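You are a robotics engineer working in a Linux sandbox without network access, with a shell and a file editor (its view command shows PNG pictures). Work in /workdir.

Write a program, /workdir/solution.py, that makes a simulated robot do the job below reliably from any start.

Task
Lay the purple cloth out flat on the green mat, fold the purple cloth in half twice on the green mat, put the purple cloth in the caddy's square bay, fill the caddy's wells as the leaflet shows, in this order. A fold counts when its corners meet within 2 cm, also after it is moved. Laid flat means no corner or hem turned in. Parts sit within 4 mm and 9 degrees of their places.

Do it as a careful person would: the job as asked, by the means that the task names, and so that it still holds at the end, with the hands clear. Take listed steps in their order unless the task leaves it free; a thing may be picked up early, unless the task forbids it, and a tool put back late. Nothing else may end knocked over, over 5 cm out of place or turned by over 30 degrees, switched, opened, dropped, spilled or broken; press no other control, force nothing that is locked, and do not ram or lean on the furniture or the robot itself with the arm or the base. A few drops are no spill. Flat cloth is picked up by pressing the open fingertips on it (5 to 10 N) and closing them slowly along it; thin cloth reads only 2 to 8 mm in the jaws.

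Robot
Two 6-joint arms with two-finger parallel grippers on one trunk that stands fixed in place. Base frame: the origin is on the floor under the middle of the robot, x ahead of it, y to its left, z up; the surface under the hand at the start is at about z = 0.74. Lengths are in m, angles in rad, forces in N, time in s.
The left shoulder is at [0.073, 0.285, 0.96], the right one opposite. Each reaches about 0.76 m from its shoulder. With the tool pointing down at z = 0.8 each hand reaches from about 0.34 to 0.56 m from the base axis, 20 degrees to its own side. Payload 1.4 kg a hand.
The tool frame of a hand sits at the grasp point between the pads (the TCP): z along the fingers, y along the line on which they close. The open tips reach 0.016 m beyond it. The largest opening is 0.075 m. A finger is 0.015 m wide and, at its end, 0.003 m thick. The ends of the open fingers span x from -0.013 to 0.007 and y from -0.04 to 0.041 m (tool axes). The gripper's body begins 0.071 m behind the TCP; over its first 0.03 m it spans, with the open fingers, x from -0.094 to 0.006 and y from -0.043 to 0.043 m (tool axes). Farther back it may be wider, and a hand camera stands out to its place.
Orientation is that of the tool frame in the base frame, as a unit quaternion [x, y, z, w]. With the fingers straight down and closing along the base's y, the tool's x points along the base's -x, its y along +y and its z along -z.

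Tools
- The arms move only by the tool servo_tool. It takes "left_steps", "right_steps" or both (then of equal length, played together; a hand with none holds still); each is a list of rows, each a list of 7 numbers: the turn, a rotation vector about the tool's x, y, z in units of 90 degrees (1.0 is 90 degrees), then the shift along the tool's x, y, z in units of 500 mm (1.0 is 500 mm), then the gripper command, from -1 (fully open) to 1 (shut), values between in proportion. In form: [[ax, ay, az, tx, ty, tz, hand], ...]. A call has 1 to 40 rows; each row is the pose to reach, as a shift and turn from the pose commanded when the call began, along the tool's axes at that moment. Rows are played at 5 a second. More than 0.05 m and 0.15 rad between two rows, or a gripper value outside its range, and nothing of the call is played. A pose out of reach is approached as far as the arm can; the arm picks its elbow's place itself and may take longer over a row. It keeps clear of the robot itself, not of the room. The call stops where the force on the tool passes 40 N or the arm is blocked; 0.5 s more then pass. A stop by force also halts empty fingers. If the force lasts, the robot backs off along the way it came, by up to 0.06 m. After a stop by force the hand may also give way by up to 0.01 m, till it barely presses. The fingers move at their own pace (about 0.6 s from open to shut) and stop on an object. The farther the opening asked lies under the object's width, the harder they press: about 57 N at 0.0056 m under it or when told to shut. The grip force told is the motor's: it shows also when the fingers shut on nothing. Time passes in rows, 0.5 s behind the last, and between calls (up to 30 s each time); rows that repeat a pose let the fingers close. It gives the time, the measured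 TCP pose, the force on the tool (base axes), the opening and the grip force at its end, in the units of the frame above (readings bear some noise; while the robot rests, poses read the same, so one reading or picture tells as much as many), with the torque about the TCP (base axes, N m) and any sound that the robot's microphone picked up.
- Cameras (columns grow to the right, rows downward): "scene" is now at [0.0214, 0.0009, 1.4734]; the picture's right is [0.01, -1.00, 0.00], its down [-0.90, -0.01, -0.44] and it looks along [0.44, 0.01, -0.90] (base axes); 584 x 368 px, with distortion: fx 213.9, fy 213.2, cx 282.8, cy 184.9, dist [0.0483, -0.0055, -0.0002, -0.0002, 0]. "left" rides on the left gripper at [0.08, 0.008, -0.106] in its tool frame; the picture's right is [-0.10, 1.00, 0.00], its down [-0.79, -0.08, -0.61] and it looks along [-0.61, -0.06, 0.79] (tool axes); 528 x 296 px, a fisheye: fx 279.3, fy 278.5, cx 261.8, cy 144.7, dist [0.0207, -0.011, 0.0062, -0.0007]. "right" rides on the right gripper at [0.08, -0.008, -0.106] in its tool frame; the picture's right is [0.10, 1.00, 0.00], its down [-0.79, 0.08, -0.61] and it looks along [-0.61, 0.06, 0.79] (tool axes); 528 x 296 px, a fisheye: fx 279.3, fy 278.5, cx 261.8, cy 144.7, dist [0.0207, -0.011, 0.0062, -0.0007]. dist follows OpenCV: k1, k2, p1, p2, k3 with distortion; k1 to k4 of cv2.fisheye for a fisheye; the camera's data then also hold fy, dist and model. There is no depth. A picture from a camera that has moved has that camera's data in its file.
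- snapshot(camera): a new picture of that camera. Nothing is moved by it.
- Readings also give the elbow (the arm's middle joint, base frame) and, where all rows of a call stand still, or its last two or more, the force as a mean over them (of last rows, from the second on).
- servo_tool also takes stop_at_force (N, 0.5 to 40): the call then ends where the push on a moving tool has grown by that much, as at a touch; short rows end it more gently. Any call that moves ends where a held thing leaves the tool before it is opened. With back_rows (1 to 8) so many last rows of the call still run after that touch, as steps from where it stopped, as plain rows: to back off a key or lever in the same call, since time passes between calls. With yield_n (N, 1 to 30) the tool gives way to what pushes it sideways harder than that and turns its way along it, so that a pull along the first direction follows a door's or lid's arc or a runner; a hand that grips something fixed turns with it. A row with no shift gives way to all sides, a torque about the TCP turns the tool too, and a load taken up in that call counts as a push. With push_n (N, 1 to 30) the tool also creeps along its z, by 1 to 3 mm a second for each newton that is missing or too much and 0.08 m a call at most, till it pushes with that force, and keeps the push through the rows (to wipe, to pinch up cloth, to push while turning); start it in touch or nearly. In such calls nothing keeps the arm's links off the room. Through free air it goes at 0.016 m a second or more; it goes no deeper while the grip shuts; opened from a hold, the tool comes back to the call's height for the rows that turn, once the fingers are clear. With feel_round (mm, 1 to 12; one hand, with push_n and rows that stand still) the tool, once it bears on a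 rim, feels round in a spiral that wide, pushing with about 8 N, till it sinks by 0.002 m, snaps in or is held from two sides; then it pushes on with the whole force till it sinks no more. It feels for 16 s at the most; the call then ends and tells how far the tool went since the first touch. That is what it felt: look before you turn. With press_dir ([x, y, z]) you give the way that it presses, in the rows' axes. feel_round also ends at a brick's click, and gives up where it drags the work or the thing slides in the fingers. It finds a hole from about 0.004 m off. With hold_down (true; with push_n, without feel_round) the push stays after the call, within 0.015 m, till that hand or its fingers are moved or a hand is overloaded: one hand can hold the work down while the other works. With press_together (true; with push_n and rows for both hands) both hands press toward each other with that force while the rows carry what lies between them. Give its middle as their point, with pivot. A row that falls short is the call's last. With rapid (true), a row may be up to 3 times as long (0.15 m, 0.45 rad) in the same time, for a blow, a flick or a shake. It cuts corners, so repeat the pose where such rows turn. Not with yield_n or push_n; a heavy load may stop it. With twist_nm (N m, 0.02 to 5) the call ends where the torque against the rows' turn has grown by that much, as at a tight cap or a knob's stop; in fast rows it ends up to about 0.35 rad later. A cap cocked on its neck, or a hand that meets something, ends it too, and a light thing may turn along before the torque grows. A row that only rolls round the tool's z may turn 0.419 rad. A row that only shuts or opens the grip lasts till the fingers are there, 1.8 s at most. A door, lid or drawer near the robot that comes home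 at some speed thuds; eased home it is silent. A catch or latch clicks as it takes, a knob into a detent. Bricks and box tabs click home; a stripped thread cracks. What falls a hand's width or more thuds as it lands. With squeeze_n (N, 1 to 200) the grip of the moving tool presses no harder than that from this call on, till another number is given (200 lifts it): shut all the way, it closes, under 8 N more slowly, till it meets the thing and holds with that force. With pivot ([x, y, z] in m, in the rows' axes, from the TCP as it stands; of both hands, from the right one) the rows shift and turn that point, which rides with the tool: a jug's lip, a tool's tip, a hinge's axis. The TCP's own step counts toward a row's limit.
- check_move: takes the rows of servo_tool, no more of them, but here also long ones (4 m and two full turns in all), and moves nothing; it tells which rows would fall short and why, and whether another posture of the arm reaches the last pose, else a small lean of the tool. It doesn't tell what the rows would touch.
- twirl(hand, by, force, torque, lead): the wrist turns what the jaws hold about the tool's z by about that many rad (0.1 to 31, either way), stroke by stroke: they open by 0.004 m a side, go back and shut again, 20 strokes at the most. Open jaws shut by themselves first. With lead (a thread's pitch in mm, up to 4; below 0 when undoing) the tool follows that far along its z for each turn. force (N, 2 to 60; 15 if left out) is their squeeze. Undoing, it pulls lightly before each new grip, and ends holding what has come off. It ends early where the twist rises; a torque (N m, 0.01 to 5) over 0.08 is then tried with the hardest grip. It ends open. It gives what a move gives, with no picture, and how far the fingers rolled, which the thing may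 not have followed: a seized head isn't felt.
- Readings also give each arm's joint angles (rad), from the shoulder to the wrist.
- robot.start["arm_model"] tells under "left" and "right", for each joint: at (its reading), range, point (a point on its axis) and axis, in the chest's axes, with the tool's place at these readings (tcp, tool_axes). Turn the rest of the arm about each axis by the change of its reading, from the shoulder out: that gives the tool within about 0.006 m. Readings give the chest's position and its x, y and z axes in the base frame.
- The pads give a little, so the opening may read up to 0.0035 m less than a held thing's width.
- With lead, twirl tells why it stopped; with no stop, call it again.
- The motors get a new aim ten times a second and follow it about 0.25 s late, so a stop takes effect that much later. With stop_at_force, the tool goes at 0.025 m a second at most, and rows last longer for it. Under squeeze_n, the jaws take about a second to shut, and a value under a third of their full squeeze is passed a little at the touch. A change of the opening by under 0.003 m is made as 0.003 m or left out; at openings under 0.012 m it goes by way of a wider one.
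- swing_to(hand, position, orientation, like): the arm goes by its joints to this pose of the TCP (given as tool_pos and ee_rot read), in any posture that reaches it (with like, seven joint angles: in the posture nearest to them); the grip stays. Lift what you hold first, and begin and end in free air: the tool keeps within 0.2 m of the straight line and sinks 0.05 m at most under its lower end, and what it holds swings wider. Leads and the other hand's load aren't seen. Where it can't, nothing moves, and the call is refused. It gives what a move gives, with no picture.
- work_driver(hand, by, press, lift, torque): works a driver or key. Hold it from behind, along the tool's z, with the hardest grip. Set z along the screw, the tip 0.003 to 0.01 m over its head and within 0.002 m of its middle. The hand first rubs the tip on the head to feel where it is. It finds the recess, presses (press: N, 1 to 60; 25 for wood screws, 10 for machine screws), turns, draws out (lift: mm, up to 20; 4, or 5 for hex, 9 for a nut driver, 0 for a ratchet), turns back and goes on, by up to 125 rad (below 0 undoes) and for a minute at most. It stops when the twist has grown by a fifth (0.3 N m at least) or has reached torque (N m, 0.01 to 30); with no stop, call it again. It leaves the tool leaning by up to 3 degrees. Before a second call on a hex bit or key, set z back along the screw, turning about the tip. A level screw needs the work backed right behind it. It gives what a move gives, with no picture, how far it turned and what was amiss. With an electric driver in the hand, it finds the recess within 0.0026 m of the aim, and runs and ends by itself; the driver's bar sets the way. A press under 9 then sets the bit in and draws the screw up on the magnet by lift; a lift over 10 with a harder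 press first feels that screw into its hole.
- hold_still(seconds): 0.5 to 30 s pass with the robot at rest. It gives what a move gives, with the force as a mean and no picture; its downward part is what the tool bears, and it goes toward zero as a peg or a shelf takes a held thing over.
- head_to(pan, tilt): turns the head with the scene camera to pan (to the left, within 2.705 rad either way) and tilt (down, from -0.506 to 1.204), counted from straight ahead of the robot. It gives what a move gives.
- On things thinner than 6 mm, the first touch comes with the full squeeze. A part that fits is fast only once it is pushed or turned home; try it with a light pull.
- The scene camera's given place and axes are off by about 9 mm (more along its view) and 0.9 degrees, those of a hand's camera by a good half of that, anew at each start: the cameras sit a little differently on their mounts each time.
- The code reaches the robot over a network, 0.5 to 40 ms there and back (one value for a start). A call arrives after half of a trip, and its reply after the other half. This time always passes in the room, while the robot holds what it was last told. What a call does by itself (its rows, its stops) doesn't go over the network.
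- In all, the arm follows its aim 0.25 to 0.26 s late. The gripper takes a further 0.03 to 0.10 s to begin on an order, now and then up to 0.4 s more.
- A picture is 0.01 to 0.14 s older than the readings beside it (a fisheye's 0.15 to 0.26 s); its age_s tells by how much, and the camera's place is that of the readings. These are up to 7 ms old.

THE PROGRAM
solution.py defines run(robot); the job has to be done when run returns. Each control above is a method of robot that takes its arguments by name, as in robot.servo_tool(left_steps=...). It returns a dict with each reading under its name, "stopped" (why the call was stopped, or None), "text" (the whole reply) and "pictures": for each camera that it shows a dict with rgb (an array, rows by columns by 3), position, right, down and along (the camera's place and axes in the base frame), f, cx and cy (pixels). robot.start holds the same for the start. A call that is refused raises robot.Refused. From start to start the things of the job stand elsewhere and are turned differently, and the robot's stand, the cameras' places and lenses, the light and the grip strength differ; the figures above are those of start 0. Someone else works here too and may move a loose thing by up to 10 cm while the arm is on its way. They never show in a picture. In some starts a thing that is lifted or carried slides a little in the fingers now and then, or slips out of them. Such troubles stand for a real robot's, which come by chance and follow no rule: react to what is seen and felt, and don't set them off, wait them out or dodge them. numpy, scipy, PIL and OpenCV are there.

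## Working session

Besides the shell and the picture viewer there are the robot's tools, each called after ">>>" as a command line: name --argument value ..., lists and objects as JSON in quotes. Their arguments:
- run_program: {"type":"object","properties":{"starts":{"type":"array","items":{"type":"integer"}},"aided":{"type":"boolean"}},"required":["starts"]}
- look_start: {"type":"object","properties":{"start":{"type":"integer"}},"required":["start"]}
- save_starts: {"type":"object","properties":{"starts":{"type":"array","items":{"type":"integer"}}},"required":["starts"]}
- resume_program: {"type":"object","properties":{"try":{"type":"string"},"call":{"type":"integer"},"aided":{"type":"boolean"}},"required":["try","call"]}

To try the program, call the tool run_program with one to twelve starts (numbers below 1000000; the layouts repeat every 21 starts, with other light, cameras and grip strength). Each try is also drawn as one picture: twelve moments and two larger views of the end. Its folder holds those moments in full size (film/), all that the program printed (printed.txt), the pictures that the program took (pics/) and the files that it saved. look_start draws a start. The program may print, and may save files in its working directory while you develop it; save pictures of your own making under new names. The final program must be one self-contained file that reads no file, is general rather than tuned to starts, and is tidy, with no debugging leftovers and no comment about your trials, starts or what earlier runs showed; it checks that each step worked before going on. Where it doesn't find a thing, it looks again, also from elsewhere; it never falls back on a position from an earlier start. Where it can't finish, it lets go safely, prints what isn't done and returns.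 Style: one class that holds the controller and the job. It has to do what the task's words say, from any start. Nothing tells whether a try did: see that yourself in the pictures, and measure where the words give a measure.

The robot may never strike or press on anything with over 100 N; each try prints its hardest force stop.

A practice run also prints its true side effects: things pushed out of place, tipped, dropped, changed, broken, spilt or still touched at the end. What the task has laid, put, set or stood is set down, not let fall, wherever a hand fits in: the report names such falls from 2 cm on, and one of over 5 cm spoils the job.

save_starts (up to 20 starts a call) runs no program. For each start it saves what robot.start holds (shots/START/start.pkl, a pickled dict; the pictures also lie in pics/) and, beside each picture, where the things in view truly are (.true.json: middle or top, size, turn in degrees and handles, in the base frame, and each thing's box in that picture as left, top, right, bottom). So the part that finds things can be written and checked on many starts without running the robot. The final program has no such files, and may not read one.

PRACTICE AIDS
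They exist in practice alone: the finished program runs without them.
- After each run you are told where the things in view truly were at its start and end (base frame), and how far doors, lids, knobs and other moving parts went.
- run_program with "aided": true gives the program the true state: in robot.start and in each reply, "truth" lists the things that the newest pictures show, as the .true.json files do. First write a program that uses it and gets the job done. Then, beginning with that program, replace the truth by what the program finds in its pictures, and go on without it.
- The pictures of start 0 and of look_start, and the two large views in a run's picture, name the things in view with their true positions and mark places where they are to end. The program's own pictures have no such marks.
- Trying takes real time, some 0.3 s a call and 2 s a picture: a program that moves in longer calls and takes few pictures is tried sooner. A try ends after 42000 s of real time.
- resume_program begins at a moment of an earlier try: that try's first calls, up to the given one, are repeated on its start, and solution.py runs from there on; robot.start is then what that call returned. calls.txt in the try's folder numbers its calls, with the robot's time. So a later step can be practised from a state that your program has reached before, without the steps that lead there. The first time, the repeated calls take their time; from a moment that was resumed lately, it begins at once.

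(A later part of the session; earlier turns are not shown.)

```bash
cd /workdir && cat src/p3_ctl.py src/p6_job.py src/tail.py
```

```text
class Packer:
    """Controls the two arms and does the job with them."""

    def __init__(self, robot):
        self.robot = robot
        self.reply = robot.start
        self.command = {hand: self.joints(hand) for hand in SIDE}
        self.adrift = set(SIDE)
        self.opening = {hand: FULL_OPENING for hand in SIDE}
        self.errors = {hand: np.zeros(len(ARM_SPREAD)) for hand in SIDE}
        self.mount = {hand: camera_on_tool(hand, np.zeros(6)) for hand in SIDE}
        self.sightings = {hand: [] for hand in SIDE}
        self.scene_change = np.zeros(6)
        self.pan = self.gaze = None
        self.mat = self.sheet = None
        self.caddy = None
        self.folds = 0
        self.poses, self.held = {}, {}
        self.seated, self.ruled_out = [], []

    # ---- Moving the arms ---------------------------------------------------------------
    def read_pose(self, hand):
        return (np.array(self.reply[hand + "_tool_pos"], float),
                Rotation.from_quat(self.reply[hand + "_ee_rot"]).as_matrix())

    def joints(self, hand):
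        return inverse(hand, self.read_pose(hand))[0]

    def pose(self, hand):
        """The true place of the fingertips and the tool's true axes, as far as they are known."""
        point, axes = true_pose(hand, self.joints(hand), self.errors[hand])
        return point + axes @ TIP, axes

    def width(self, hand):
        return self.reply[hand + "_gripper_width"]

    def solve(self, hand, pose):
        """The joint readings at which the fingertips are truly at `pose`, and the reach left over."""
        goal = reading = pose[0] - pose[1] @ TIP, pose[1]
        for _ in range(3):
            q = inverse(hand, reading)[0]
            read, true = forward(hand, q), true_pose(hand, q, self.errors[hand])
            reading = goal[0] + read[0] - true[0], read[1] @ true[1].T @ goal[1]
        return inverse(hand, reading)

    def reach(self, hand, tip, axes, spare=0.08, give=0.0):
        """The pose with the fingertips at `tip` that the arm can take with the least change of `axes`.

        Where no axes will do, the tips may fall short by up to `give`.
        """
        q = self.solve(hand, (tip, axes))[0]
        read, true = forward(hand, q), true_pose(hand, q, self.errors[hand])
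        across, stretch = towards(bearing(hand, tip) - np.pi / 2), unit(np.cross(axes[:, 2], tip - arm_base(hand)))
        for lean, hinge in product(np.arange(0, 1.5, 0.02), (stretch, -across, across, towards(np.pi / 2))):
            trial = turn(lean * hinge) @ axes
            for _ in range(2):
                q, margin = inverse(hand, (tip - trial @ TIP + read[0] - true[0], read[1] @ true[1].T @ trial))
                trial = trial @ about_z(SIDE[hand] * (q[5] - np.clip(q[5], -MOST_ROLL, MOST_ROLL)))
            if margin > spare - 0.05 and self.solve(hand, (tip, trial))[1] > spare:
                return tip, trial
        if give > 0:
            return self.reach(hand, tip + 0.006 * unit(arm_base(hand) + [0.3, 0, 0] - tip), axes, spare, give - 0.006)
        raise Trouble(f"the {hand} hand cannot reach {np.round(tip, 2).tolist()}")

    def choose(self, hand, options, opening, moved=(), room=(-1, 0.004)):
        """The cheapest of these options (cost, poses, ...) whose poses the arm reaches with room for fingers and hand."""
        for option in sorted(options, key=lambda option: option[0]):
            if all(inverse(hand, (pose[0] - pose[1] @ TIP, pose[1]))[1] > -0.2 and self.solve(hand, pose)[1] > 0.1
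                   and np.greater(self.clearance(pose, opening, moved), room).all() for pose in option[1]):
                return option[1:]
        raise Trouble(f"the {hand} hand has no pose with enough room")

    def play(self, commands, openings=None, **options):
        """Plays equally long lists of joint commands. Tells whether they ran to their end."""
        count = len(next(iter(commands.values())))
        table = {hand: np.c_[np.r_[[self.command[hand]], rows],
                             np.r_[self.opening[hand],
                                   np.broadcast_to((openings or {}).get(hand, self.opening[hand]), count)]]
                 for hand, rows in commands.items()}

        def rows_at(hand, times):
            rows = np.array([np.interp(times, np.arange(count + 1), column) for column in table[hand].T]).T
            return rows, [forward(hand, row)[:2] for row in rows]

        times = np.arange(count + 1.0)
        for limits in ((0.047, 0.142), (0.049, 0.147), (0.049, 0.147)):
            sizes = np.max([[stride(a, b, *limits) for a, b in zip(poses, poses[1:])]
                            for _, poses in (rows_at(hand, times) for hand in table)], 0)
            times = np.concatenate([[0]] + [np.linspace(a, b, int(size) + 2)[1:] for a, b, size in zip(times, times[1:], sizes)])
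        for chunk in np.array_split(times[1:], (len(times) + 38) // 40):
            steps = {}
            for hand in table:
                (point, axes, _), (rows, poses) = forward(hand, self.command[hand]), rows_at(hand, chunk)
                steps[hand + "_steps"] = [np.r_[turn_of(axes.T @ pose[1]) / (np.pi / 2), axes.T @ (pose[0] - point) / 0.5,
                                                np.clip(1 - 2 * row[6] / FULL_OPENING, -1, 1)].tolist() for row, pose in zip(rows, poses)]
                self.command[hand], self.opening[hand] = rows[-1, :6], rows[-1, 6]
            self.reply = self.robot.servo_tool(**steps, **options)
            cut_short = self.reply["stopped"] or any("out of reach" in key for key in self.reply)
            if cut_short or "push_n" in options:
                self.command.update({hand: self.joints(hand) for hand in commands})
                self.adrift |= set(commands)
            if cut_short:
                return False
        return True

    def drive(self, paths, openings=None, rest=0, **options):
        """Takes the joints along their paths, leading each by as much as its friction holds it back."""
        commands = {}
        for hand, path in paths.items():
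            last = self.joints(hand)
            lead, commands[hand] = self.command[hand] - last, []
            limits = np.clip(lead, -1.7 * JOINT_LAG, -JOINT_LAG), np.clip(lead, JOINT_LAG, 1.7 * JOINT_LAG)
            for q in list(path) + [path[-1]] * rest:
                lead, last = np.clip(lead + 3 * (q - last), *limits), q
                commands[hand].append(q + lead)
        return self.play(commands, openings, **options)

    def follow(self, routes, step=0.03, openings=None, rest=0, adapt=False, **options):
        """Moves the fingertips in straight lines, the hands passing their n-th poses together.

        With `adapt` the hands lean and roll away from the given axes where their reach calls for it.
        """
        paths, last = {hand: [] for hand in routes}, {hand: self.pose(hand) for hand in routes}
        for stage in zip(*routes.values()):
            goals = dict(zip(routes, stage))
            count = 1 + int(max(stride(last[hand], goals[hand], step, min(0.12, 6 * step)) for hand in goals))
            for hand, goal in goals.items():
                poses = [between(last[hand], goal, (i + 1) / count) for i in range(count)]
                paths[hand] += [self.solve(hand, self.reach(hand, *pose, give=0.03) if adapt else pose)[0]
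                                for pose in poses]
            last = goals
        return self.drive(paths, openings, rest, **options)

    def swing(self, goals, openings=None, rest=0):
        """Moves the hands through free air, each joint turning evenly."""
        ends = {hand: (self.joints(hand), self.solve(hand, goal)[0]) for hand, goal in goals.items()}
        count = 1
        for hand in goals:
            poses = [forward(hand, q)[:2] for q in np.linspace(*ends[hand], 9)]
            count = max(count, 1 + int(8 * max(stride(a, b, 0.045, 0.135) for a, b in zip(poses, poses[1:]))))
        return self.drive({hand: np.linspace(*ends[hand], count + 1)[1:] for hand in goals}, openings, rest)

    def settle(self, goals, tolerance=0.0015, tries=3):
        """Works off what the joints' friction leaves between the fingertips and their goal points."""
        for _ in range(tries):
            commands = {}
            for hand, goal in goals.items():
                miss, (point, axes), q = goal - self.pose(hand)[0], self.read_pose(hand), self.joints(hand)
                if np.linalg.norm(miss) > tolerance:
                    change = inverse(hand, (point + miss, axes))[0] - q
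                    slack = np.maximum(JOINT_LAG - np.sign(change) * (self.command[hand] - q), 0)
                    commands[hand] = [self.command[hand] + change + 0.8 * slack * np.clip(change / 0.002, -1, 1)]
            if not commands or not self.play(commands):
                return

    def press(self, hands, force=7.0):
        """Lowers fingertips that are about to touch till they bear on what lies under them."""
        heights = {hand: np.inf for hand in hands}
        for _ in range(8):
            commands = {}
            for hand, before in heights.items():
                heights[hand], push = self.pose(hand)[0][2], self.reply[hand + "_force"][2]
                if push < force or (push < 2 * force and before - heights[hand] > 0.0012):
                    point, axes, _ = forward(hand, self.command[hand])
                    depth = np.clip(0.0015 * (force - push), 0.003, 0.008)
                    commands[hand] = [inverse(hand, (point - depth * UP, axes))[0]]
            if not commands or not self.play(commands):
                return

    def grip(self, openings, rows=1, **options):
        widths = {hand: np.linspace(self.opening[hand], end, rows + 1)[1:] for hand, end in openings.items()}
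        return self.play({hand: [self.command[hand]] * rows for hand in openings}, widths, **options)

    def rise(self, *hands, z=0.9):
        """Lifts the hands clear, and there pins down any command that a stop has left unknown."""
        poses = {hand: self.pose(hand) for hand in hands}
        routes = {hand: [(at_height(tip, z), axes)] for hand, (tip, axes) in poses.items() if tip[2] < z - 0.01}
        if routes:
            self.follow(routes, 0.03, adapt=True)
        for hand in sorted(self.adrift & set(hands)):
            q = self.joints(hand)
            with suppress(self.robot.Refused):
                self.reply = self.robot.swing_to(
                    hand=hand, position=list(self.reply[hand + "_tool_pos"]),
                    orientation=list(self.reply[hand + "_ee_rot"]), like=list(self.reply[hand + "_joint angles"]))
                self.command[hand] = q
                self.adrift.remove(hand)

    def park(self, *hands):
        """Takes the hands out of the scene camera's sight."""
        hands = hands or tuple(SIDE)
        self.rise(*hands)
        self.swing({hand: (arm_base(hand) + [0.02, 0.23 * SIDE[hand], 0.015], tool_axes(1.48 * SIDE[hand], 0.1))
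                    for hand in hands}, {hand: FULL_OPENING for hand in hands})

    # ---- Looking -----------------------------------------------------------------------
    def snapshot(self, camera):
        view = make_view(self.robot.snapshot(camera=camera)["pictures"][camera])
        if camera in SIDE:
            read_axes = view.pose[1] @ camera_on_tool(camera, np.zeros(6))[1].T
            view.joints, view.opening = inverse(camera, (self.read_pose(camera)[0], read_axes))[0], self.width(camera)
        return view

    def landmarks(self, eye, things):
        edges = mat_edges(self.mat) if "mat" in things else []
        if "caddy" in things and np.linalg.norm(eye[:2] - self.caddy[:2]) < 0.42:
            edges += caddy_edges(self.caddy, eye, self.seated)
        return edges

    def turn_head(self, pan):
        if pan != self.pan:
            self.robot.head_to(pan=float(pan), tilt=1.0)
            self.reply, self.pan = self.robot.hold_still(seconds=0.5), pan

    def scene(self, aside=0.0):
        """A picture from the head, registered on the mat."""
        self.turn_head(self.gaze + aside)
        view = self.snapshot("scene")
        given = view.pose

        def pose_for(change):
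            return compose(given, nudged((np.zeros(3), np.eye(3)), self.scene_change + change))

        change, _, count = fit_edges(view, pose_for, lambda eye: mat_edges(self.mat),
                                     np.array([0.002] * 3 + [0.004] * 3), (4, 2.5))
        view.pose = pose_for(change if count > 30 else np.zeros(6))
        return view

    def look(self, hand, things=("mat", "caddy")):
        """A picture from a resting hand, registered on the edges of these things."""
        self.reply = self.robot.hold_still(seconds=0.5)
        view = self.snapshot(hand)
        self.register(hand, view, things)
        return view

    def register(self, hand, view, things, coarse=False):
        """Finds the hand's true pose from its picture, and learns the arm's errors from it."""
        mount = self.mount[hand]
        tool, fingers = true_pose(hand, view.joints, self.errors[hand]), hand_mask(view, mount, view.opening)
        view.pose = compose(tool, mount)
        view.hidden = np.max([fingers] + [part_mask(view, part, compose(tool, (foot + TIP, axes))) for part, (foot, axes) in self.held.items()]
                             + [part_mask(view, part, pose) / 2 for part, pose in self.poses.items() if part not in self.held], 0)
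        spread, reaches, rings = np.array([0.003] * 3 + [0.007] * 3), (7, 4, 2.5), 1 if "mat" in things else 2
        if coarse:
            spread, reaches, rings = np.array([0.015] * 3 + [0.05] * 3), (45, 30, 18, 10, 6, 3, 2.5), 0
        change, weight, view.support = search_edges(view, lambda change: compose(nudged(tool, change), mount),
                                                    lambda eye: self.landmarks(eye, things), spread, reaches, rings)
        view.tool, view.hidden = nudged(tool, change), fingers
        view.pose = compose(view.tool, mount)
        if view.support >= 25:
            certainty = np.linalg.inv(4 * np.linalg.inv(weight + np.diag(spread ** -2.0) / 50)
                                      + np.diag([0.0008] * 3 + [0.002] * 3) ** 2)
            self.sightings[hand].append((view.joints, view.tool, np.linalg.cholesky(certainty).T))
            self.fit_arm(hand)

    def fit_arm(self, hand):
        """Fits the arm's errors to its sightings, most closely in postures like the last one."""
        errors, last = self.errors[hand], self.sightings[hand][-1][0]
        for _ in range(3):
            slopes, misses = [np.diag(1 / ARM_SPREAD)], [-errors / ARM_SPREAD]
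            for q, seen, weight in self.sightings[hand][-40:]:
                pose, slope = true_pose(hand, q, errors, slopes=True)
                miss = weight @ np.r_[seen[0] - pose[0], turn_of(seen[1] @ pose[1].T)]
                trust = 1 / np.sqrt(1 + miss @ miss / 12) / np.hypot(1, np.linalg.norm(q - last) / 0.3)
                slopes.append(trust * weight @ slope)
                misses.append(trust * miss)
            errors = errors + np.linalg.lstsq(np.concatenate(slopes), np.concatenate(misses), rcond=None)[0]
        self.errors[hand] = errors

    def viewpoint(self, hand, target, away=0.3, roll=0.0, lowest=0.865, slant=0.0):
        """A reachable pose from which the hand's camera sees `target` just clear of the fingertips."""
        facing, (eye, lens) = bearing(hand, target), self.mount[hand]
        sight, options = unit(lens @ [0, -0.27, 1]), []
        for swivel, lean in product((0, 0.5, -0.5, 1, -1), np.arange(-0.7, 0.75, 0.05)):
            axes = tool_axes(facing, lean, roll + swivel)
            cost = abs(np.arccos(-(axes @ sight)[2]) - slant) + abs(swivel)
            options += [(cost + 3 * extra, (target - axes @ (eye + (away + extra) * sight - TIP), axes))
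                        for extra in np.arange(0, 0.2, 0.02)]
        for _, pose in sorted(options, key=lambda option: option[0]):
            if pose[0][2] >= lowest and distance(hand, pose[0]) > 0.15 and inverse(hand, (pose[0] - pose[1] @ TIP, pose[1]))[1] > 0.25:
                return pose
        raise Trouble(f"the {hand} hand cannot look at {np.round(target, 2).tolist()}")

    def find_mat(self):
        """Turns the head till the mat is found, then centres it between mat and caddy."""
        for pan in (0.0, 0.6, -0.6):
            self.turn_head(pan)
            view = self.snapshot("scene")
            steps = np.arange(-1.0, 1.0, 0.004)
            points = grid((0, 0, 0), steps[steps > 0.05], steps, MAT_Z)
            green = cv2.morphologyEx((sample(view.green, project(view, points)) > 0.5).astype(np.uint8),
                                     cv2.MORPH_OPEN, np.ones((5, 5), np.uint8))
            count, labels, stats, _ = cv2.connectedComponentsWithStats(green)
            if count < 2 or stats[1:, 4].max() * 0.004 ** 2 < 0.08:
                continue
            patch = points[labels == 1 + stats[1:, 4].argmax()]
            yaw = wrap(np.radians(cv2.minAreaRect(patch[:, :2].astype(np.float32))[2]), np.pi / 2)
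            square = local(patch, (0, 0, yaw))
            middle = place([square[:, 0].max() - MAT_HALF, square[:, 1].min() + MAT_HALF, 0], (0, 0, yaw))
            self.mat = np.r_[middle[:2], yaw]
            self.gaze = heading(place([0, -0.2, TABLE_Z], self.mat))
            self.turn_head(self.gaze)
            view = self.snapshot("scene")
            given, frame = view.pose, self.mat

            def pose_for(change):
                eye, axes = compose(given, nudged((np.zeros(3), np.eye(3)), change))
                moved = frame + change[6:]
                return place(local(eye, moved), frame), about_z(-change[8]) @ axes

            change, _, count = fit_edges(view, pose_for, lambda eye: mat_edges(frame),
                                         np.array([0.007] * 3 + [0.01] * 3 + [0.05, 0.05, 0.1]), (12, 7, 4, 2.5))
            if count > 60:
                self.mat, self.scene_change = frame + change[6:], change[:6]
                return
        raise Trouble("the green mat is not to be seen")

    def calibrate(self, hand):
        """Learns how the camera sits on the hand and how the arm errs, from views of the mat."""
        corner = place([-0.08, -0.1 if hand == "left" else -0.22, MAT_Z], self.mat)
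        shots = [(corner, 0.36, 0.0, 0.6), (corner, 0.36, 1.0, 0.6), (corner, 0.36, -1.0, 0.6),
                 (place([0.18, -0.2, MAT_Z], self.mat), 0.3, 0.0, 0.8),
                 (place([0.16, 0.16 if hand == "left" else -0.2, MAT_Z], self.mat), 0.3, 0.5 * SIDE[hand], 0.5),
                 (place([-0.15, -0.2, MAT_Z], self.mat), 0.3, -0.4, 0.3)]
        views = []
        for target, away, roll, slant in shots:
            with suppress(Trouble):
                pose = self.viewpoint(hand, target, away, roll, 0.885, slant)
                self.swing({hand: pose}, {hand: 0.0 if len(views) % 2 else FULL_OPENING}, rest=2)
                views.append(self.snapshot(hand))
        shift, spread = np.zeros(6), np.array([0.004] * 3 + [0.006] * 3)
        for reach in (22, 12, 6, 3, 2):
            matches = [(view, *match_edges(view, finger_edges(view.opening), reach, camera_on_tool(hand, shift)))
                       for view in views]

            def misfit(trial):
                mount = camera_on_tool(hand, trial)
                return np.concatenate([((project(view, points, mount) - pixels) * normals).sum(1) * 4 / reach
                                       for view, points, pixels, normals in matches] + [trial / spread])

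            shift = least_squares(misfit, shift, loss="soft_l1", x_scale=spread).x
        self.mount[hand] = camera_on_tool(hand, shift)
        for coarse in (True, True, False):
            self.sightings[hand] = []
            for view in views:
                self.register(hand, view, ("mat",), coarse)
        if len(self.sightings[hand]) < 3:
            raise Trouble(f"the {hand} hand's camera does not find the mat")

    # ---- The job -----------------------------------------------------------------------
    def get_bearings(self):
        self.park()
        self.find_mat()
        for hand in SIDE:
            self.calibrate(hand)
            self.park(hand)
        self.survey_table()
        self.sheet = self.best_place([CLOTH_SIDE / 2] * 2, self.sheet_strains)

    def let_go(self):
        """Sets down whatever the hands still hold, and takes them out of the way."""
        for part in list(self.held):
            tip, axes = self.carrying_pose(part, spot_under(part, self.poses[part]), self.pose("right")[1])
            self.rise("right")
            self.follow({"right": [(at_height(tip, 0.9), axes), (tip, axes)]}, 0.015, adapt=True)
            self.release_part(part)
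        self.put_down_cloth()

    def work(self):
        """Does the steps in their order, and says which of them are not done."""
        steps = [(self.get_bearings, "finding the things"), (self.pack_cloth, "folding and stowing the cloth"),
                 (self.fill_wells, "filling the wells")]
        try:
            while steps:
                steps[0][0]()
                del steps[0]
        except (Trouble, self.robot.Refused) as trouble:
            print(f"Not done: {', '.join(name for _, name in steps)} ({trouble}).")
        with suppress(Trouble, self.robot.Refused):
            self.let_go()


def run(robot):
    Packer(robot).work()
```

```bash
cd /workdir && cat src/p0_head.py src/p3z_world.py && cat dev/devtools.py dev/e46.py dev/cl.py dd.sh d3.sh; ls dev
```

```text
"""Lay the purple cloth flat, fold it twice, stow it in the caddy and fill the caddy's wells.

The green mat anchors the frame in which everything is measured. Each hand picture is
registered on the edges of the mat and the caddy, and these registrations keep a model of
each arm's errors up to date, so that all goals can be given as true poses.
"""
from collections import namedtuple
from contextlib import contextmanager, suppress
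from functools import lru_cache
from itertools import combinations, product
from types import SimpleNamespace

import cv2
import numpy as np
from scipy.optimize import least_squares
from scipy.spatial.distance import cdist
from scipy.spatial.transform import Rotation

# ---- The robot -------------------------------------------------------------------------
SIDE = {"left": 1, "right": -1}
JOINT_RANGE = np.array([[-2.583, 3.019], [-1.536, 2.059], [0.035, 3.054],
                        [-1.536, 1.536], [0.035, 3.107], [-2.059, 2.059]])
JOINT_LAG = np.array([0.005, 0.016, 0.012, 0.007, 0.007, 0.006])
MOST_ROLL = 1.92
UPPER_ARM, FOREARM, WRIST_DROP = 0.264, np.array([0.245, 0.0, 0.06]), 0.074
WRIST_TO_TCP = np.array([0.0439, 0.0, 0.1663])
DOWN = np.diag([-1.0, 1.0, -1.0])
UP = np.array([0.0, 0.0, 1.0])
FULL_OPENING = 0.075
TIP = np.array([0.0, 0.0, 0.016])
# Outline of the finger on the +y side as the hand camera sees it; y counts from its pad.
FINGER = np.array([[0.0082, 0.0221, -0.0532], [0.0072, 0.0071, -0.0141], [0.0054, 0.0033, 0.016],
                   [0.0046, 0.0007, 0.016], [-0.0052, 0.0006, 0.016], [-0.0166, 0.0003, 0.0004],
                   [-0.0393, 0.0008, -0.0276]])
# Balls round the wrist, the gripper, its camera and its fingers: place in the tool frame and radius.
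HAND_BALLS = np.array([[-0.045, 0, -0.167, 0.055], [-0.042, 0, -0.068, 0.08], [0.082, 0, -0.118, 0.04], [-0.017, 0, -0.003, 0.052]])
SHOULDER_PLATE = ([-1, -0.42, 0.8], [0.146, 0.42, 0.845])
# Spread of an arm's errors: joint zeros, sag of joints 2 to 5, base place and tilt, tool place and tilt.
ARM_SPREAD = np.array([0.02, 0.03, 0.03, 0.04, 0.04, 0.04, 0.003, 0.003, 0.015, 0.015,
                       0.02, 0.02, 0.01, 0.012, 0.015, 0.02, 0.002, 0.002, 0.003, 0.007, 0.007, 0.007])

# ---- The things of the job -------------------------------------------------------------
TABLE_Z, MAT_Z, MAT_HALF = 0.74, 0.741, 0.22
# The caddy's own frame: x away from the robot, y from the wells towards the square bay.
CADDY_HALF = np.array([0.0965, 0.1575])
BAY_MIDDLE, BAY_HALF, BAY_Z, WALL_Z = np.array([0.0, 0.061]), 0.0925, 0.745, 0.77
BLOCK_Z, WELL_Z = 0.766, 0.746
WELLS = np.array([[-0.060, -0.0665, 0.026], [0.002, -0.0665, 0.023], [0.060, -0.0665, 0.020],
                  [-0.068, -0.1265, 0.012], [-0.027, -0.1265, 0.014], [0.018, -0.1265, 0.016],
                  [0.066, -0.1265, 0.018]])
# The hands keep out of the room behind the caddy, where the leaflet leans.
LEAFLET_ROOM = ([0.135, -0.3, 0], [1, 0.3, 1.02])
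# The parts in the leaflet's order. For shares of the height, `profile` gives the share of the radius, `band` the
# edges of a label, and `looks` the logarithms of red and blue over green and the brightness beside the table's.
Part = namedtuple("Part", "name step well radius height profile band looks")
TIN = (0, 0.91), (0.04, 0.97), (0.72, 0.97), (0.74, 1), (0.96, 1), (1, 0.94)
BOTTLE = (0, 0.9), (0.02, 1), (0.72, 1), (0.82, 0.58), (0.98, 0.58), (1, 0.52)
BRUSH = (0, 0.88), (0.02, 1), (0.6, 1), (0.62, 0.93), (0.74, 0.86), (0.98, 0.98), (1, 0.9)
PARTS = (
    Part("chrome paste tin", 1, 1, 0.022, 0.040, TIN, (), ((0.4, 0.7, 0, 0.22), (0.7, 0.8, 0, 0.22), (1, 0.75, 0.03, 0.5))),
    Part("wax tin", 1, 0, 0.025, 0.040, TIN, (), ((0.4, 0.17, -0.4, 0.28), (0.7, 0.17, -0.45, 0.28), (1, 0.17, -0.35, 0.62))),
    Part("alloy polish bottle", 2, 2, 0.019, 0.085, BOTTLE, (0.46, 0.6),
         ((0.12, 0, -0.02, 0.55), (0.36, 0, -0.02, 0.67), (0.53, 0, -0.02, 0.34), (0.68, 0, 0, 0.75), (0.9, 0, 0, 0.85), (1, 0, 0, 1.3))),
    Part("spoke brush", 3, 4, 0.013, 0.075, BRUSH, (0.61, 0.74),
         ((0.15, 0.22, -0.36, 0.33), (0.48, 0.22, -0.36, 0.36), (0.88, 0.04, -0.03, 0.2), (1, 0.06, -0.04, 0.34))),
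    Part("touch-up paint bottle", 3, 3, 0.011, 0.060, BOTTLE, (0.44, 0.7),
         ((0.15, 0, -0.03, 0.22), (0.56, 0, 0, 0.55), (0.85, 0, 0, 0.2), (1, 0, 0, 0.33))),
    Part("saddle soap bottle", 4, 6, 0.017, 0.080, BOTTLE, (0.24, 0.41),
         ((0.12, -0.3, -0.22, 0.27), (0.32, -0.05, -0.05, 0.5), (0.52, -0.4, -0.28, 0.3), (0.68, -0.4, -0.28, 0.32),
          (0.9, -0.48, -0.32, 0.3), (1, -0.4, -0.26, 0.52))),
    Part("visor spray bottle", 4, 5, 0.015, 0.090, BOTTLE, (0.24, 0.4),
         ((0.12, -0.22, 0.33, 0.3), (0.32, -0.03, 0.05, 0.55), (0.52, -0.28, 0.42, 0.36), (0.68, -0.3, 0.44, 0.37),
          (0.9, -0.4, 0.52, 0.33), (1, -0.3, 0.46, 0.54))))
CLOTH_SIDE, CLOTH_Z, STACK_Z, RAISED_Z = 0.30, 0.745, 0.755, 0.763
# A part is tilted by this angle as it enters its well.
DIP = 0.13
# The least x at which an upright hand can pinch a hem beside the robot's shoulder plate.
NEAREST_CORNER = (0.28, 0.32, 0.39, 0.45), (0.22, 0.25, 0.25, 0.215)
# In a bite at the cloth's edge, the outer fingertip comes down this far beside it.
OUTSIDE = 0.011
CORNER_BITE, STRIP_BITE = 0.032, 0.029
SPLAY = 0.1
STACK_BITE, STACK_TILT = 0.048, 0.15
# The folded cloth is drawn by a spot this far from the middle of its edge, away from the stiff closed corner.
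STOW_ASIDE = -0.008
# It trails as if it ran on an axle this far behind the fingers.
TOWED_LENGTH = 0.1
# In the first fold, the hands start to lay the hanging cloth down this far before the middle of its place.
STRIP_START = 0.155
# A corner of the cloth's outline as seen from `eye`; `share` tells how much of a disc round it is cloth.
Corner = namedtuple("Corner", "point outward share eye")


class Trouble(Exception):
    """A step did not work out."""


    # ---- The things on the table -------------------------------------------------------
    def fit_caddy(self, view, reaches, rings=0):
        """Moves the caddy's frame onto its edges in a picture."""
        frame, given = self.caddy, view.pose

        def pose_for(change):
            return place(local(given[0], frame + change), frame), about_z(-change[2]) @ given[1]

        change, _, count = search_edges(view, pose_for, lambda eye: caddy_edges(frame, eye, self.seated),
                                        np.array([0.008, 0.008, 0.05]), reaches, rings)
        if count >= 20:
            self.caddy = frame + change
        self.poses.update({part: (self.well(part), np.eye(3)) for part in self.seated})

    def measure_caddy(self):
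        """Refines the caddy's frame in a hand picture that also shows the mat."""
        self.rise("right")
        self.swing({"right": self.viewpoint("right", place([0, CADDY_HALF[1], WALL_Z], self.caddy), 0.38, 0, 0.885, 0.4)})
        view = self.look("right", ("mat",))
        self.fit_caddy(view, (9, 5, 2.5), 4)
        self.register("right", view, ("mat", "caddy"))
        self.fit_caddy(view, (2.5,))

    def well(self, part):
        return place(at_height(WELLS[part.well], WELL_Z), self.caddy)

    def survey_table(self):
        """Finds the caddy and the loose parts from the head."""
        self.park()
        for aside in (0.0, -0.5, 0.4):
            view = self.scene(aside)
            guess = caddy_guess(view, self.mat)
            if guess is not None:
                if self.caddy is None or (np.abs(guess - self.caddy) > [0.018, 0.018, 0.1]).any():
                    self.caddy = guess
                    self.fit_caddy(view, (3, 2.5, 2.5), 4)
                    self.measure_caddy()
                self.find_parts(view)
                return view
        raise Trouble("the caddy is not to be seen")

    def table_spots(self, step):
        """The spots on the table, short of the leaflet, at which a part may be."""
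        spots = grid(self.mat, np.arange(-0.274, 0.2, step), np.arange(-0.76, 0.22, step), TABLE_Z).reshape(-1, 3)
        return spots[gap_to_box(local(spots, self.caddy), *LEAFLET_ROOM) > 0.01]

    def resting(self, part, spots):
        """The spots at the height at which the part rests there: on the table, on the caddy or in a well."""
        inside = local(spots, self.caddy)[:, :2]
        wells = np.delete(WELLS, [other.well for other in self.seated], 0)
        wells = wells[wells[:, 2] > part.radius]
        heights = np.select([(cdist(inside, wells[:, :2]) < wells[:, 2] - part.radius + 0.002).any(1),
                             gap_to_box(inside, -CADDY_HALF, CADDY_HALF) > 0, inside[:, 1] > BAY_MIDDLE[1] - BAY_HALF],
                            [WELL_Z, TABLE_Z, STACK_Z], BLOCK_Z)
        return np.c_[spots[:, :2], heights]

    def find_parts(self, view):
        """Gives each loose part the pose in which it fits the picture best, the clearest part first."""
        table, guesses = self.table_spots(0.004), {}
        for part in self.loose():
            misses, spots = [spot for missed, spot in self.ruled_out if missed is part], self.resting(part, table)
            spots = spots if misses else spots[spots[:, 2] == TABLE_Z]
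            guesses[part] = misfits, _, _ = part_guesses([view], part, spots, np.arange(0, 6.2, 0.35) if misses else ())
            if part in self.poses:
                misfits += np.interp(np.linalg.norm((spots - spot_under(part, self.poses[part]))[:, :2], axis=1),
                                     [0.005, 0.02, 0.12, 0.3], [0, 0.02, 0.04, 0.08])
            for spot in misses[1:]:
                misfits += 0.06 * (np.linalg.norm(spots - spot, axis=1) < 0.025)
        for part in self.seated + [None] * len(guesses):
            if part is None:
                part = min(guesses, key=lambda part: guesses[part][0].min())
                misfits, feet, postures = guesses.pop(part)
                posture, spot = np.unravel_index(misfits.argmin(), misfits.shape)
                self.poses[part] = feet[posture][spot], postures[posture]
            for other, (misfits, feet, postures) in guesses.items():
                for row, foot, axes in zip(misfits, feet, postures):
                    core = foot + np.array([0.15, 0.5, 0.85])[:, None, None] * other.height * axes[:, 2]
                    row[gap_to_part(core, part, self.poses[part]).min(0) < other.radius - 0.006] = 1

    def loose(self):
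        return [part for part in PARTS if part not in self.seated]

    def clearance(self, pose, opening, moved=()):
        """How far the fingers, and how far the rest of the hand, stay from the things on the table.

        `moved` gives the pose of a part that is between the fingers.
        """
        gaps, moved = [], dict(moved)
        for points, fingers in zip(hand_points(round(opening, 3)), (True, False)):
            points = pose[0] + points @ pose[1].T
            inside = local(points, self.caddy)
            top = [CADDY_HALF[0], BAY_MIDDLE[1] - BAY_HALF, BLOCK_Z] if fingers else [*CADDY_HALF, WALL_Z]
            gap = [gap_to_box(inside, [*-CADDY_HALF, 0], top), points[:, 2] - TABLE_Z + fingers,
                   gap_to_box(inside - np.outer(inside[:, 2] - TABLE_Z, [0.35, 0, 0]), *LEAFLET_ROOM)]
            gap += [gap_to_part(points, part, pose) for part, pose in {**self.poses, **moved}.items() if not (fingers and part in moved)]
            gaps.append(np.min(gap))
        return gaps

# ======== development harness ========
import pickle, os, sys, time, traceback
np.set_printoptions(precision=4,suppress=True,linewidth=170)
_dbg=open('dbg.txt','w') if not globals().get('OFFLINE') else sys.stdout
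def D(*a): print(*a,file=_dbg,flush=True)
class Spy:
    def __init__(s,robot): s.r=robot; s.start=robot.start; s.Refused=robot.Refused; s.n=0; s.pics=[]; s.lag=[]; s.truth={}; s.take(robot.start); s.job=None
    def take(s,r):
        for t in r.get('truth') or []: s.truth[t['name']]=t
    def __getattr__(s,k):
        def f(**a):
            r=getattr(s.r,k)(**a); s.n+=1; s.take(r)
            if k=='servo_tool': s.lag+=[np.r_[SIDE[h],len(a[h+'_steps']),s.job.command[h],np.delete(r[h+'_joint angles'],2),r[h+'_force'],r[h+'_tool_pos']] for h in SIDE if h+'_steps' in a and h not in s.job.adrift and not r['stopped']]
            if k=='snapshot': s.pics.append(dict(n=s.n,cam=a['camera'],pic=r['pictures'][a['camera']],reply={k:v for k,v in s.job.reply.items() if k!='pictures'},truth=r.get('truth')))
            elif r.get('stopped') or any('out of reach' in x for x in r): D('!%d'%s.n,(r.get('stopped') or '').split(';')[0][15:].replace(' (right hand):','r').replace(' (left hand):','l').replace('the ','')[:22],*[x[0]+':'+r[x].split(': ')[-1].replace('the arm would ','')[:17] for x in r if 'out of reach' in x])
            if 'blocked' in (r.get('stopped') or ''): D(r['stopped'],r['left_force'],r['right_force'],r['left_tool_pos'],r['left_joint angles'],s.job.command['left'])
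            return r
        return f
def state(j): return {k:({PARTS.index(p):f for p,f in v.items()} if k=='poses' else [PARTS.index(p) for p in v] if k=='seated' else v) for k,v in j.__dict__.items() if k not in('robot','reply','held','ruled_out','last_view','lay_flat')}
def mark(j,tag):
    pickle.dump(state(j),open(f'state_{tag}.pkl','wb')); D('MARK',tag,j.robot.n,'t',round(j.reply['t']))
def restore(j,path):
    j.adrift=set(); j.__dict__.update(pickle.load(open(path,'rb')))
    j.poses={PARTS[i]:f for i,f in j.poses.items()}; j.poses.update({PARTS[i]:(f,np.eye(3)) for i,f in j.__dict__.pop('feet',{}).items()}); j.seated=[PARTS[i] for i in j.seated]
    if j.gaze is None: j.gaze=j.pan=heading(place([0,-.2,0],j.mat))
    if 'aim' in j.__dict__: j.command={h:inverse(h,p)[0] for h,p in j.__dict__.pop('aim').items()}
def keep(j,view,tag=''):
    [e for e in j.robot.pics if e['pic']['rgb'] is view.rgb][0].update(pose=view.pose,tag=tag,hidden=view.hidden>0,tool=getattr(view,'tool',None),mat=j.mat,caddy=j.caddy); return view
def true_mat(j):
    T=j.robot.truth; m=np.array(T['green mat']['top']); d=np.array(T["caddy's square bay"]['top'])-m
    if not hasattr(j,'tm'): j.tm=np.r_[m[:2],heading(d)-np.arctan2(-.479,.030)]
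    return j.tm
def mine(j,P): return place(local(P,true_mat(j)),j.mat)
def cloth(j,tag=''):
    keep(j,j.scene(),tag); c=j.robot.truth.get('purple cloth')
    if c: D(tag,'corners',np.round(local(c['own_corners'],true_mat(j))*1e3).astype(int).tolist(),'open',c['lies_open'],'top',c['top_z']); return mine(j,c['own_corners'])
def run(robot):
    spy=Spy(robot); j=Packer(spy); spy.job=j
    try: experiment(j)
    except Exception as e: D('EXC',repr(e),[f'{f.name}:{f.lineno}' for f in traceback.extract_tb(e.__traceback__) if f.name not in('g','run')])
    np.save('lag.npy',spy.lag); pickle.dump(spy.pics,open('log.pkl','wb')); mark(j,'end'); robot.head_to(pan=2.5,tilt=-.4)
    with suppress(Exception): j.rise(*SIDE); j.swing({h:(arm_base(h)+[0,.4*SIDE[h],.25],tool_axes(1.6*SIDE[h],1.3)) for h in SIDE})
    [robot.snapshot(camera=c) for c in('scene','left','right')]
def _pb(j,r,h,e,c,d,t,f,on=(),**k):
    if on: D(h[0]+'%.1f'%r[0][1][2,0])
hook('plan_bite',after=_pb)
def experiment(j):
    if j.reply['t']>1:
        V=nextv(); back(j,*V['at']); j.folds=V.get('folds',j.folds); lf=j.lay_flat; j.lay_flat=lambda: (setattr(j,'lay_flat',lf),j.survey_cloth())[1]
    else: begin(j)
    j.pack_cloth(); bayshot(j)
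hook('bite',after=lambda j,r,g,*a,**k: D('w'+'/'.join('%.1f'%(1e3*j.width(h)) for h in g)))
import glob
def M(j,x,y,z=.742): return place([x,y,z],j.mat)
def mm(j,P): return np.round(local(P,j.mat)*1e3).astype(int).tolist()
def rep(j,h,tag=''):
    R=j.pose(h)[1]
    D(tag,h,'tip',mm(j,j.pose(h)[0]),'w %.1f'%(1e3*j.width(h)),'F',j.reply[h+'_force'],'y_z %.2f x_z %.2f'%(R[2,1],R[2,0]),'n',j.robot.n)
def variant(): return eval(open('/workdir/dev/variant.txt').read())
def back(j,run,tag):
    restore(j,f'/workdir/runs/{run}/state_{tag}.pkl')
    for e in pickle.load(open(f'/workdir/runs/{run}/log.pkl','rb')): j.robot.truth.update({t['name']:t for t in e['truth'] or [] if 'cloth' not in t['name'] and t['name'] not in j.robot.truth})
def tc(j,tag):
    c=j.robot.truth['purple cloth']; P=np.round(local(c['own_corners'],true_mat(j))*1e3).astype(int)
    D(tag,P.tolist(),'open',c['lies_open'],'top',c['top_z']); return P
def hook(name,before=None,after=None):
    f=getattr(Packer,name)
    def g(j,*a,**k):
        if before: before(j,*a,**k)
        r=f(j,*a,**k)
        if after: after(j,r,*a,**k)
        return r
    setattr(Packer,name,g)
def who(): return [f.name for f in traceback.extract_stack() if f.name not in('g','<lambda>','who','look','scene','<dictcomp>','<listcomp>')][-1]
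hook('look',after=lambda j,v,h,*a,**k: keep(j,v,who()+' '+h[0]+str(j.robot.n)))
hook('scene',after=lambda j,v,*a,**k: keep(j,v,'scene'+str(j.robot.n)))
def nextv():
    V=variant(); n=int(open('/workdir/dev/count.txt').read()); open('/workdir/dev/count.txt','w').write(str(n+1)); D(V[n%len(V)].get('n',n)); return V[n%len(V)]
def gaps(j,tag):
    c=j.robot.truth['purple cloth']; P=np.round(local(c['own_corners'],true_mat(j))*1e3).astype(int)[:,:2]
    if tag=='f1': D(tag,'A-D',*(P[0]-P[3]),'B-C',*(P[1]-P[2]),'top',c['top_z'])
    else: D(tag,'C',*P[2],'A',*(P[0]-P[2]),'B',*(P[1]-P[2]),'D',*(P[3]-P[2]),'MAX',round(cdist(P,P).max()),'top',c['top_z'])
#!/bin/bash
cd /workdir; for d in $(ls -dt runs/*_start* | head -$1 | tac); do echo -n "${d:5:3}s${d#*start} "; grep -v "MARK\|^cad" $d/dbg.txt | tr '\n' ';' | cut -c1-${2:-300}; done; date +%T
#!/bin/bash
cd /workdir; python3 - "$@" <<'P'
import sys,glob,os,re
for d in sorted(glob.glob('runs/*_start*'),key=os.path.getmtime)[-int(sys.argv[1]):]:
    t=open(d+'/dbg.txt').read().replace('the ','').replace(' bottle',''); a,_,b=t.partition('PARTS')
    a=';'.join(l.strip() for l in a.split('\n') if l.strip() and not re.match('cad|WRONG|MARK',l))
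    dips=len(re.findall(r'^n\d+\(',b,re.M))
    b=';'.join(l.strip() for l in b.split('\n') if l.strip() and not re.match(r'cad|WRONG|#|l\d|n\d|-?\d|OK|CADDY',l))
    print(d[5:].replace('_start','s'),a[:620],'|| dips',dips,b[:330].replace('MARK end ','@'))
P
L.py
base.py
ca.py
cl.py
count.txt
devtools.py
e1.py
e10.py
e11.py
e12.py
e13.py
e14.py
e15.py
e16.py
e2.py
e20.py
e21.py
e22.py
e23.py
e24.py
e25.py
e26.py
e27.py
e28.py
e29.py
e3.py
e30.py
e31.py
e32.py
e33.py
e34.py
e35.py
e36.py
e4.py
e40.py
e41.py
e42.py
e43.py
e44.py
e45.py
e46.py
e47.py
e48.py
e49.py
e5.py
e50.py
e51.py
e52.py
e53.py
e54.py
e55.py
e56.py
e57.py
e6.py
e7.py
e8.py
e9.py
ed.py
em.py
fing.py
fing2.py
geo.py
kin0.py
lag.py
lay.py
lib.py
lint.py
mont.py
old_p4_cloth.txt
p4_with_tugs.py.txt
pa.py
reg.py
run.txt
show.py
sight.pkl
t1.py
t10.py
t11.py
t12.py
t13.py
t14.py
t15.py
t16.py
t2.py
t20.py
t21.py
t22.py
t23.py
t24.py
t25.py
t26.py
t27.py
t28.py
t29.py
t3.py
t30.py
t31.py
t32.py
t33.py
t34.py
t35.py
t36.py
t37.py
t38.py
t39.py
t4.py
t40.py
t41.py
t42.py
t43.py
t44.py
t45.py
t46.py
t47.py
t5.py
t50.py
t51.py
t52.py
t53.py
t54.py
t55.py
t56.py
t57.py
t58.py
t59.py
t6.py
t60.py
t61.py
t62.py
t63.py
t64.py
t65.py
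t66.py
t67.py
t7.py
t8.py
t9.py
variant.txt
vis.py
x.py
```

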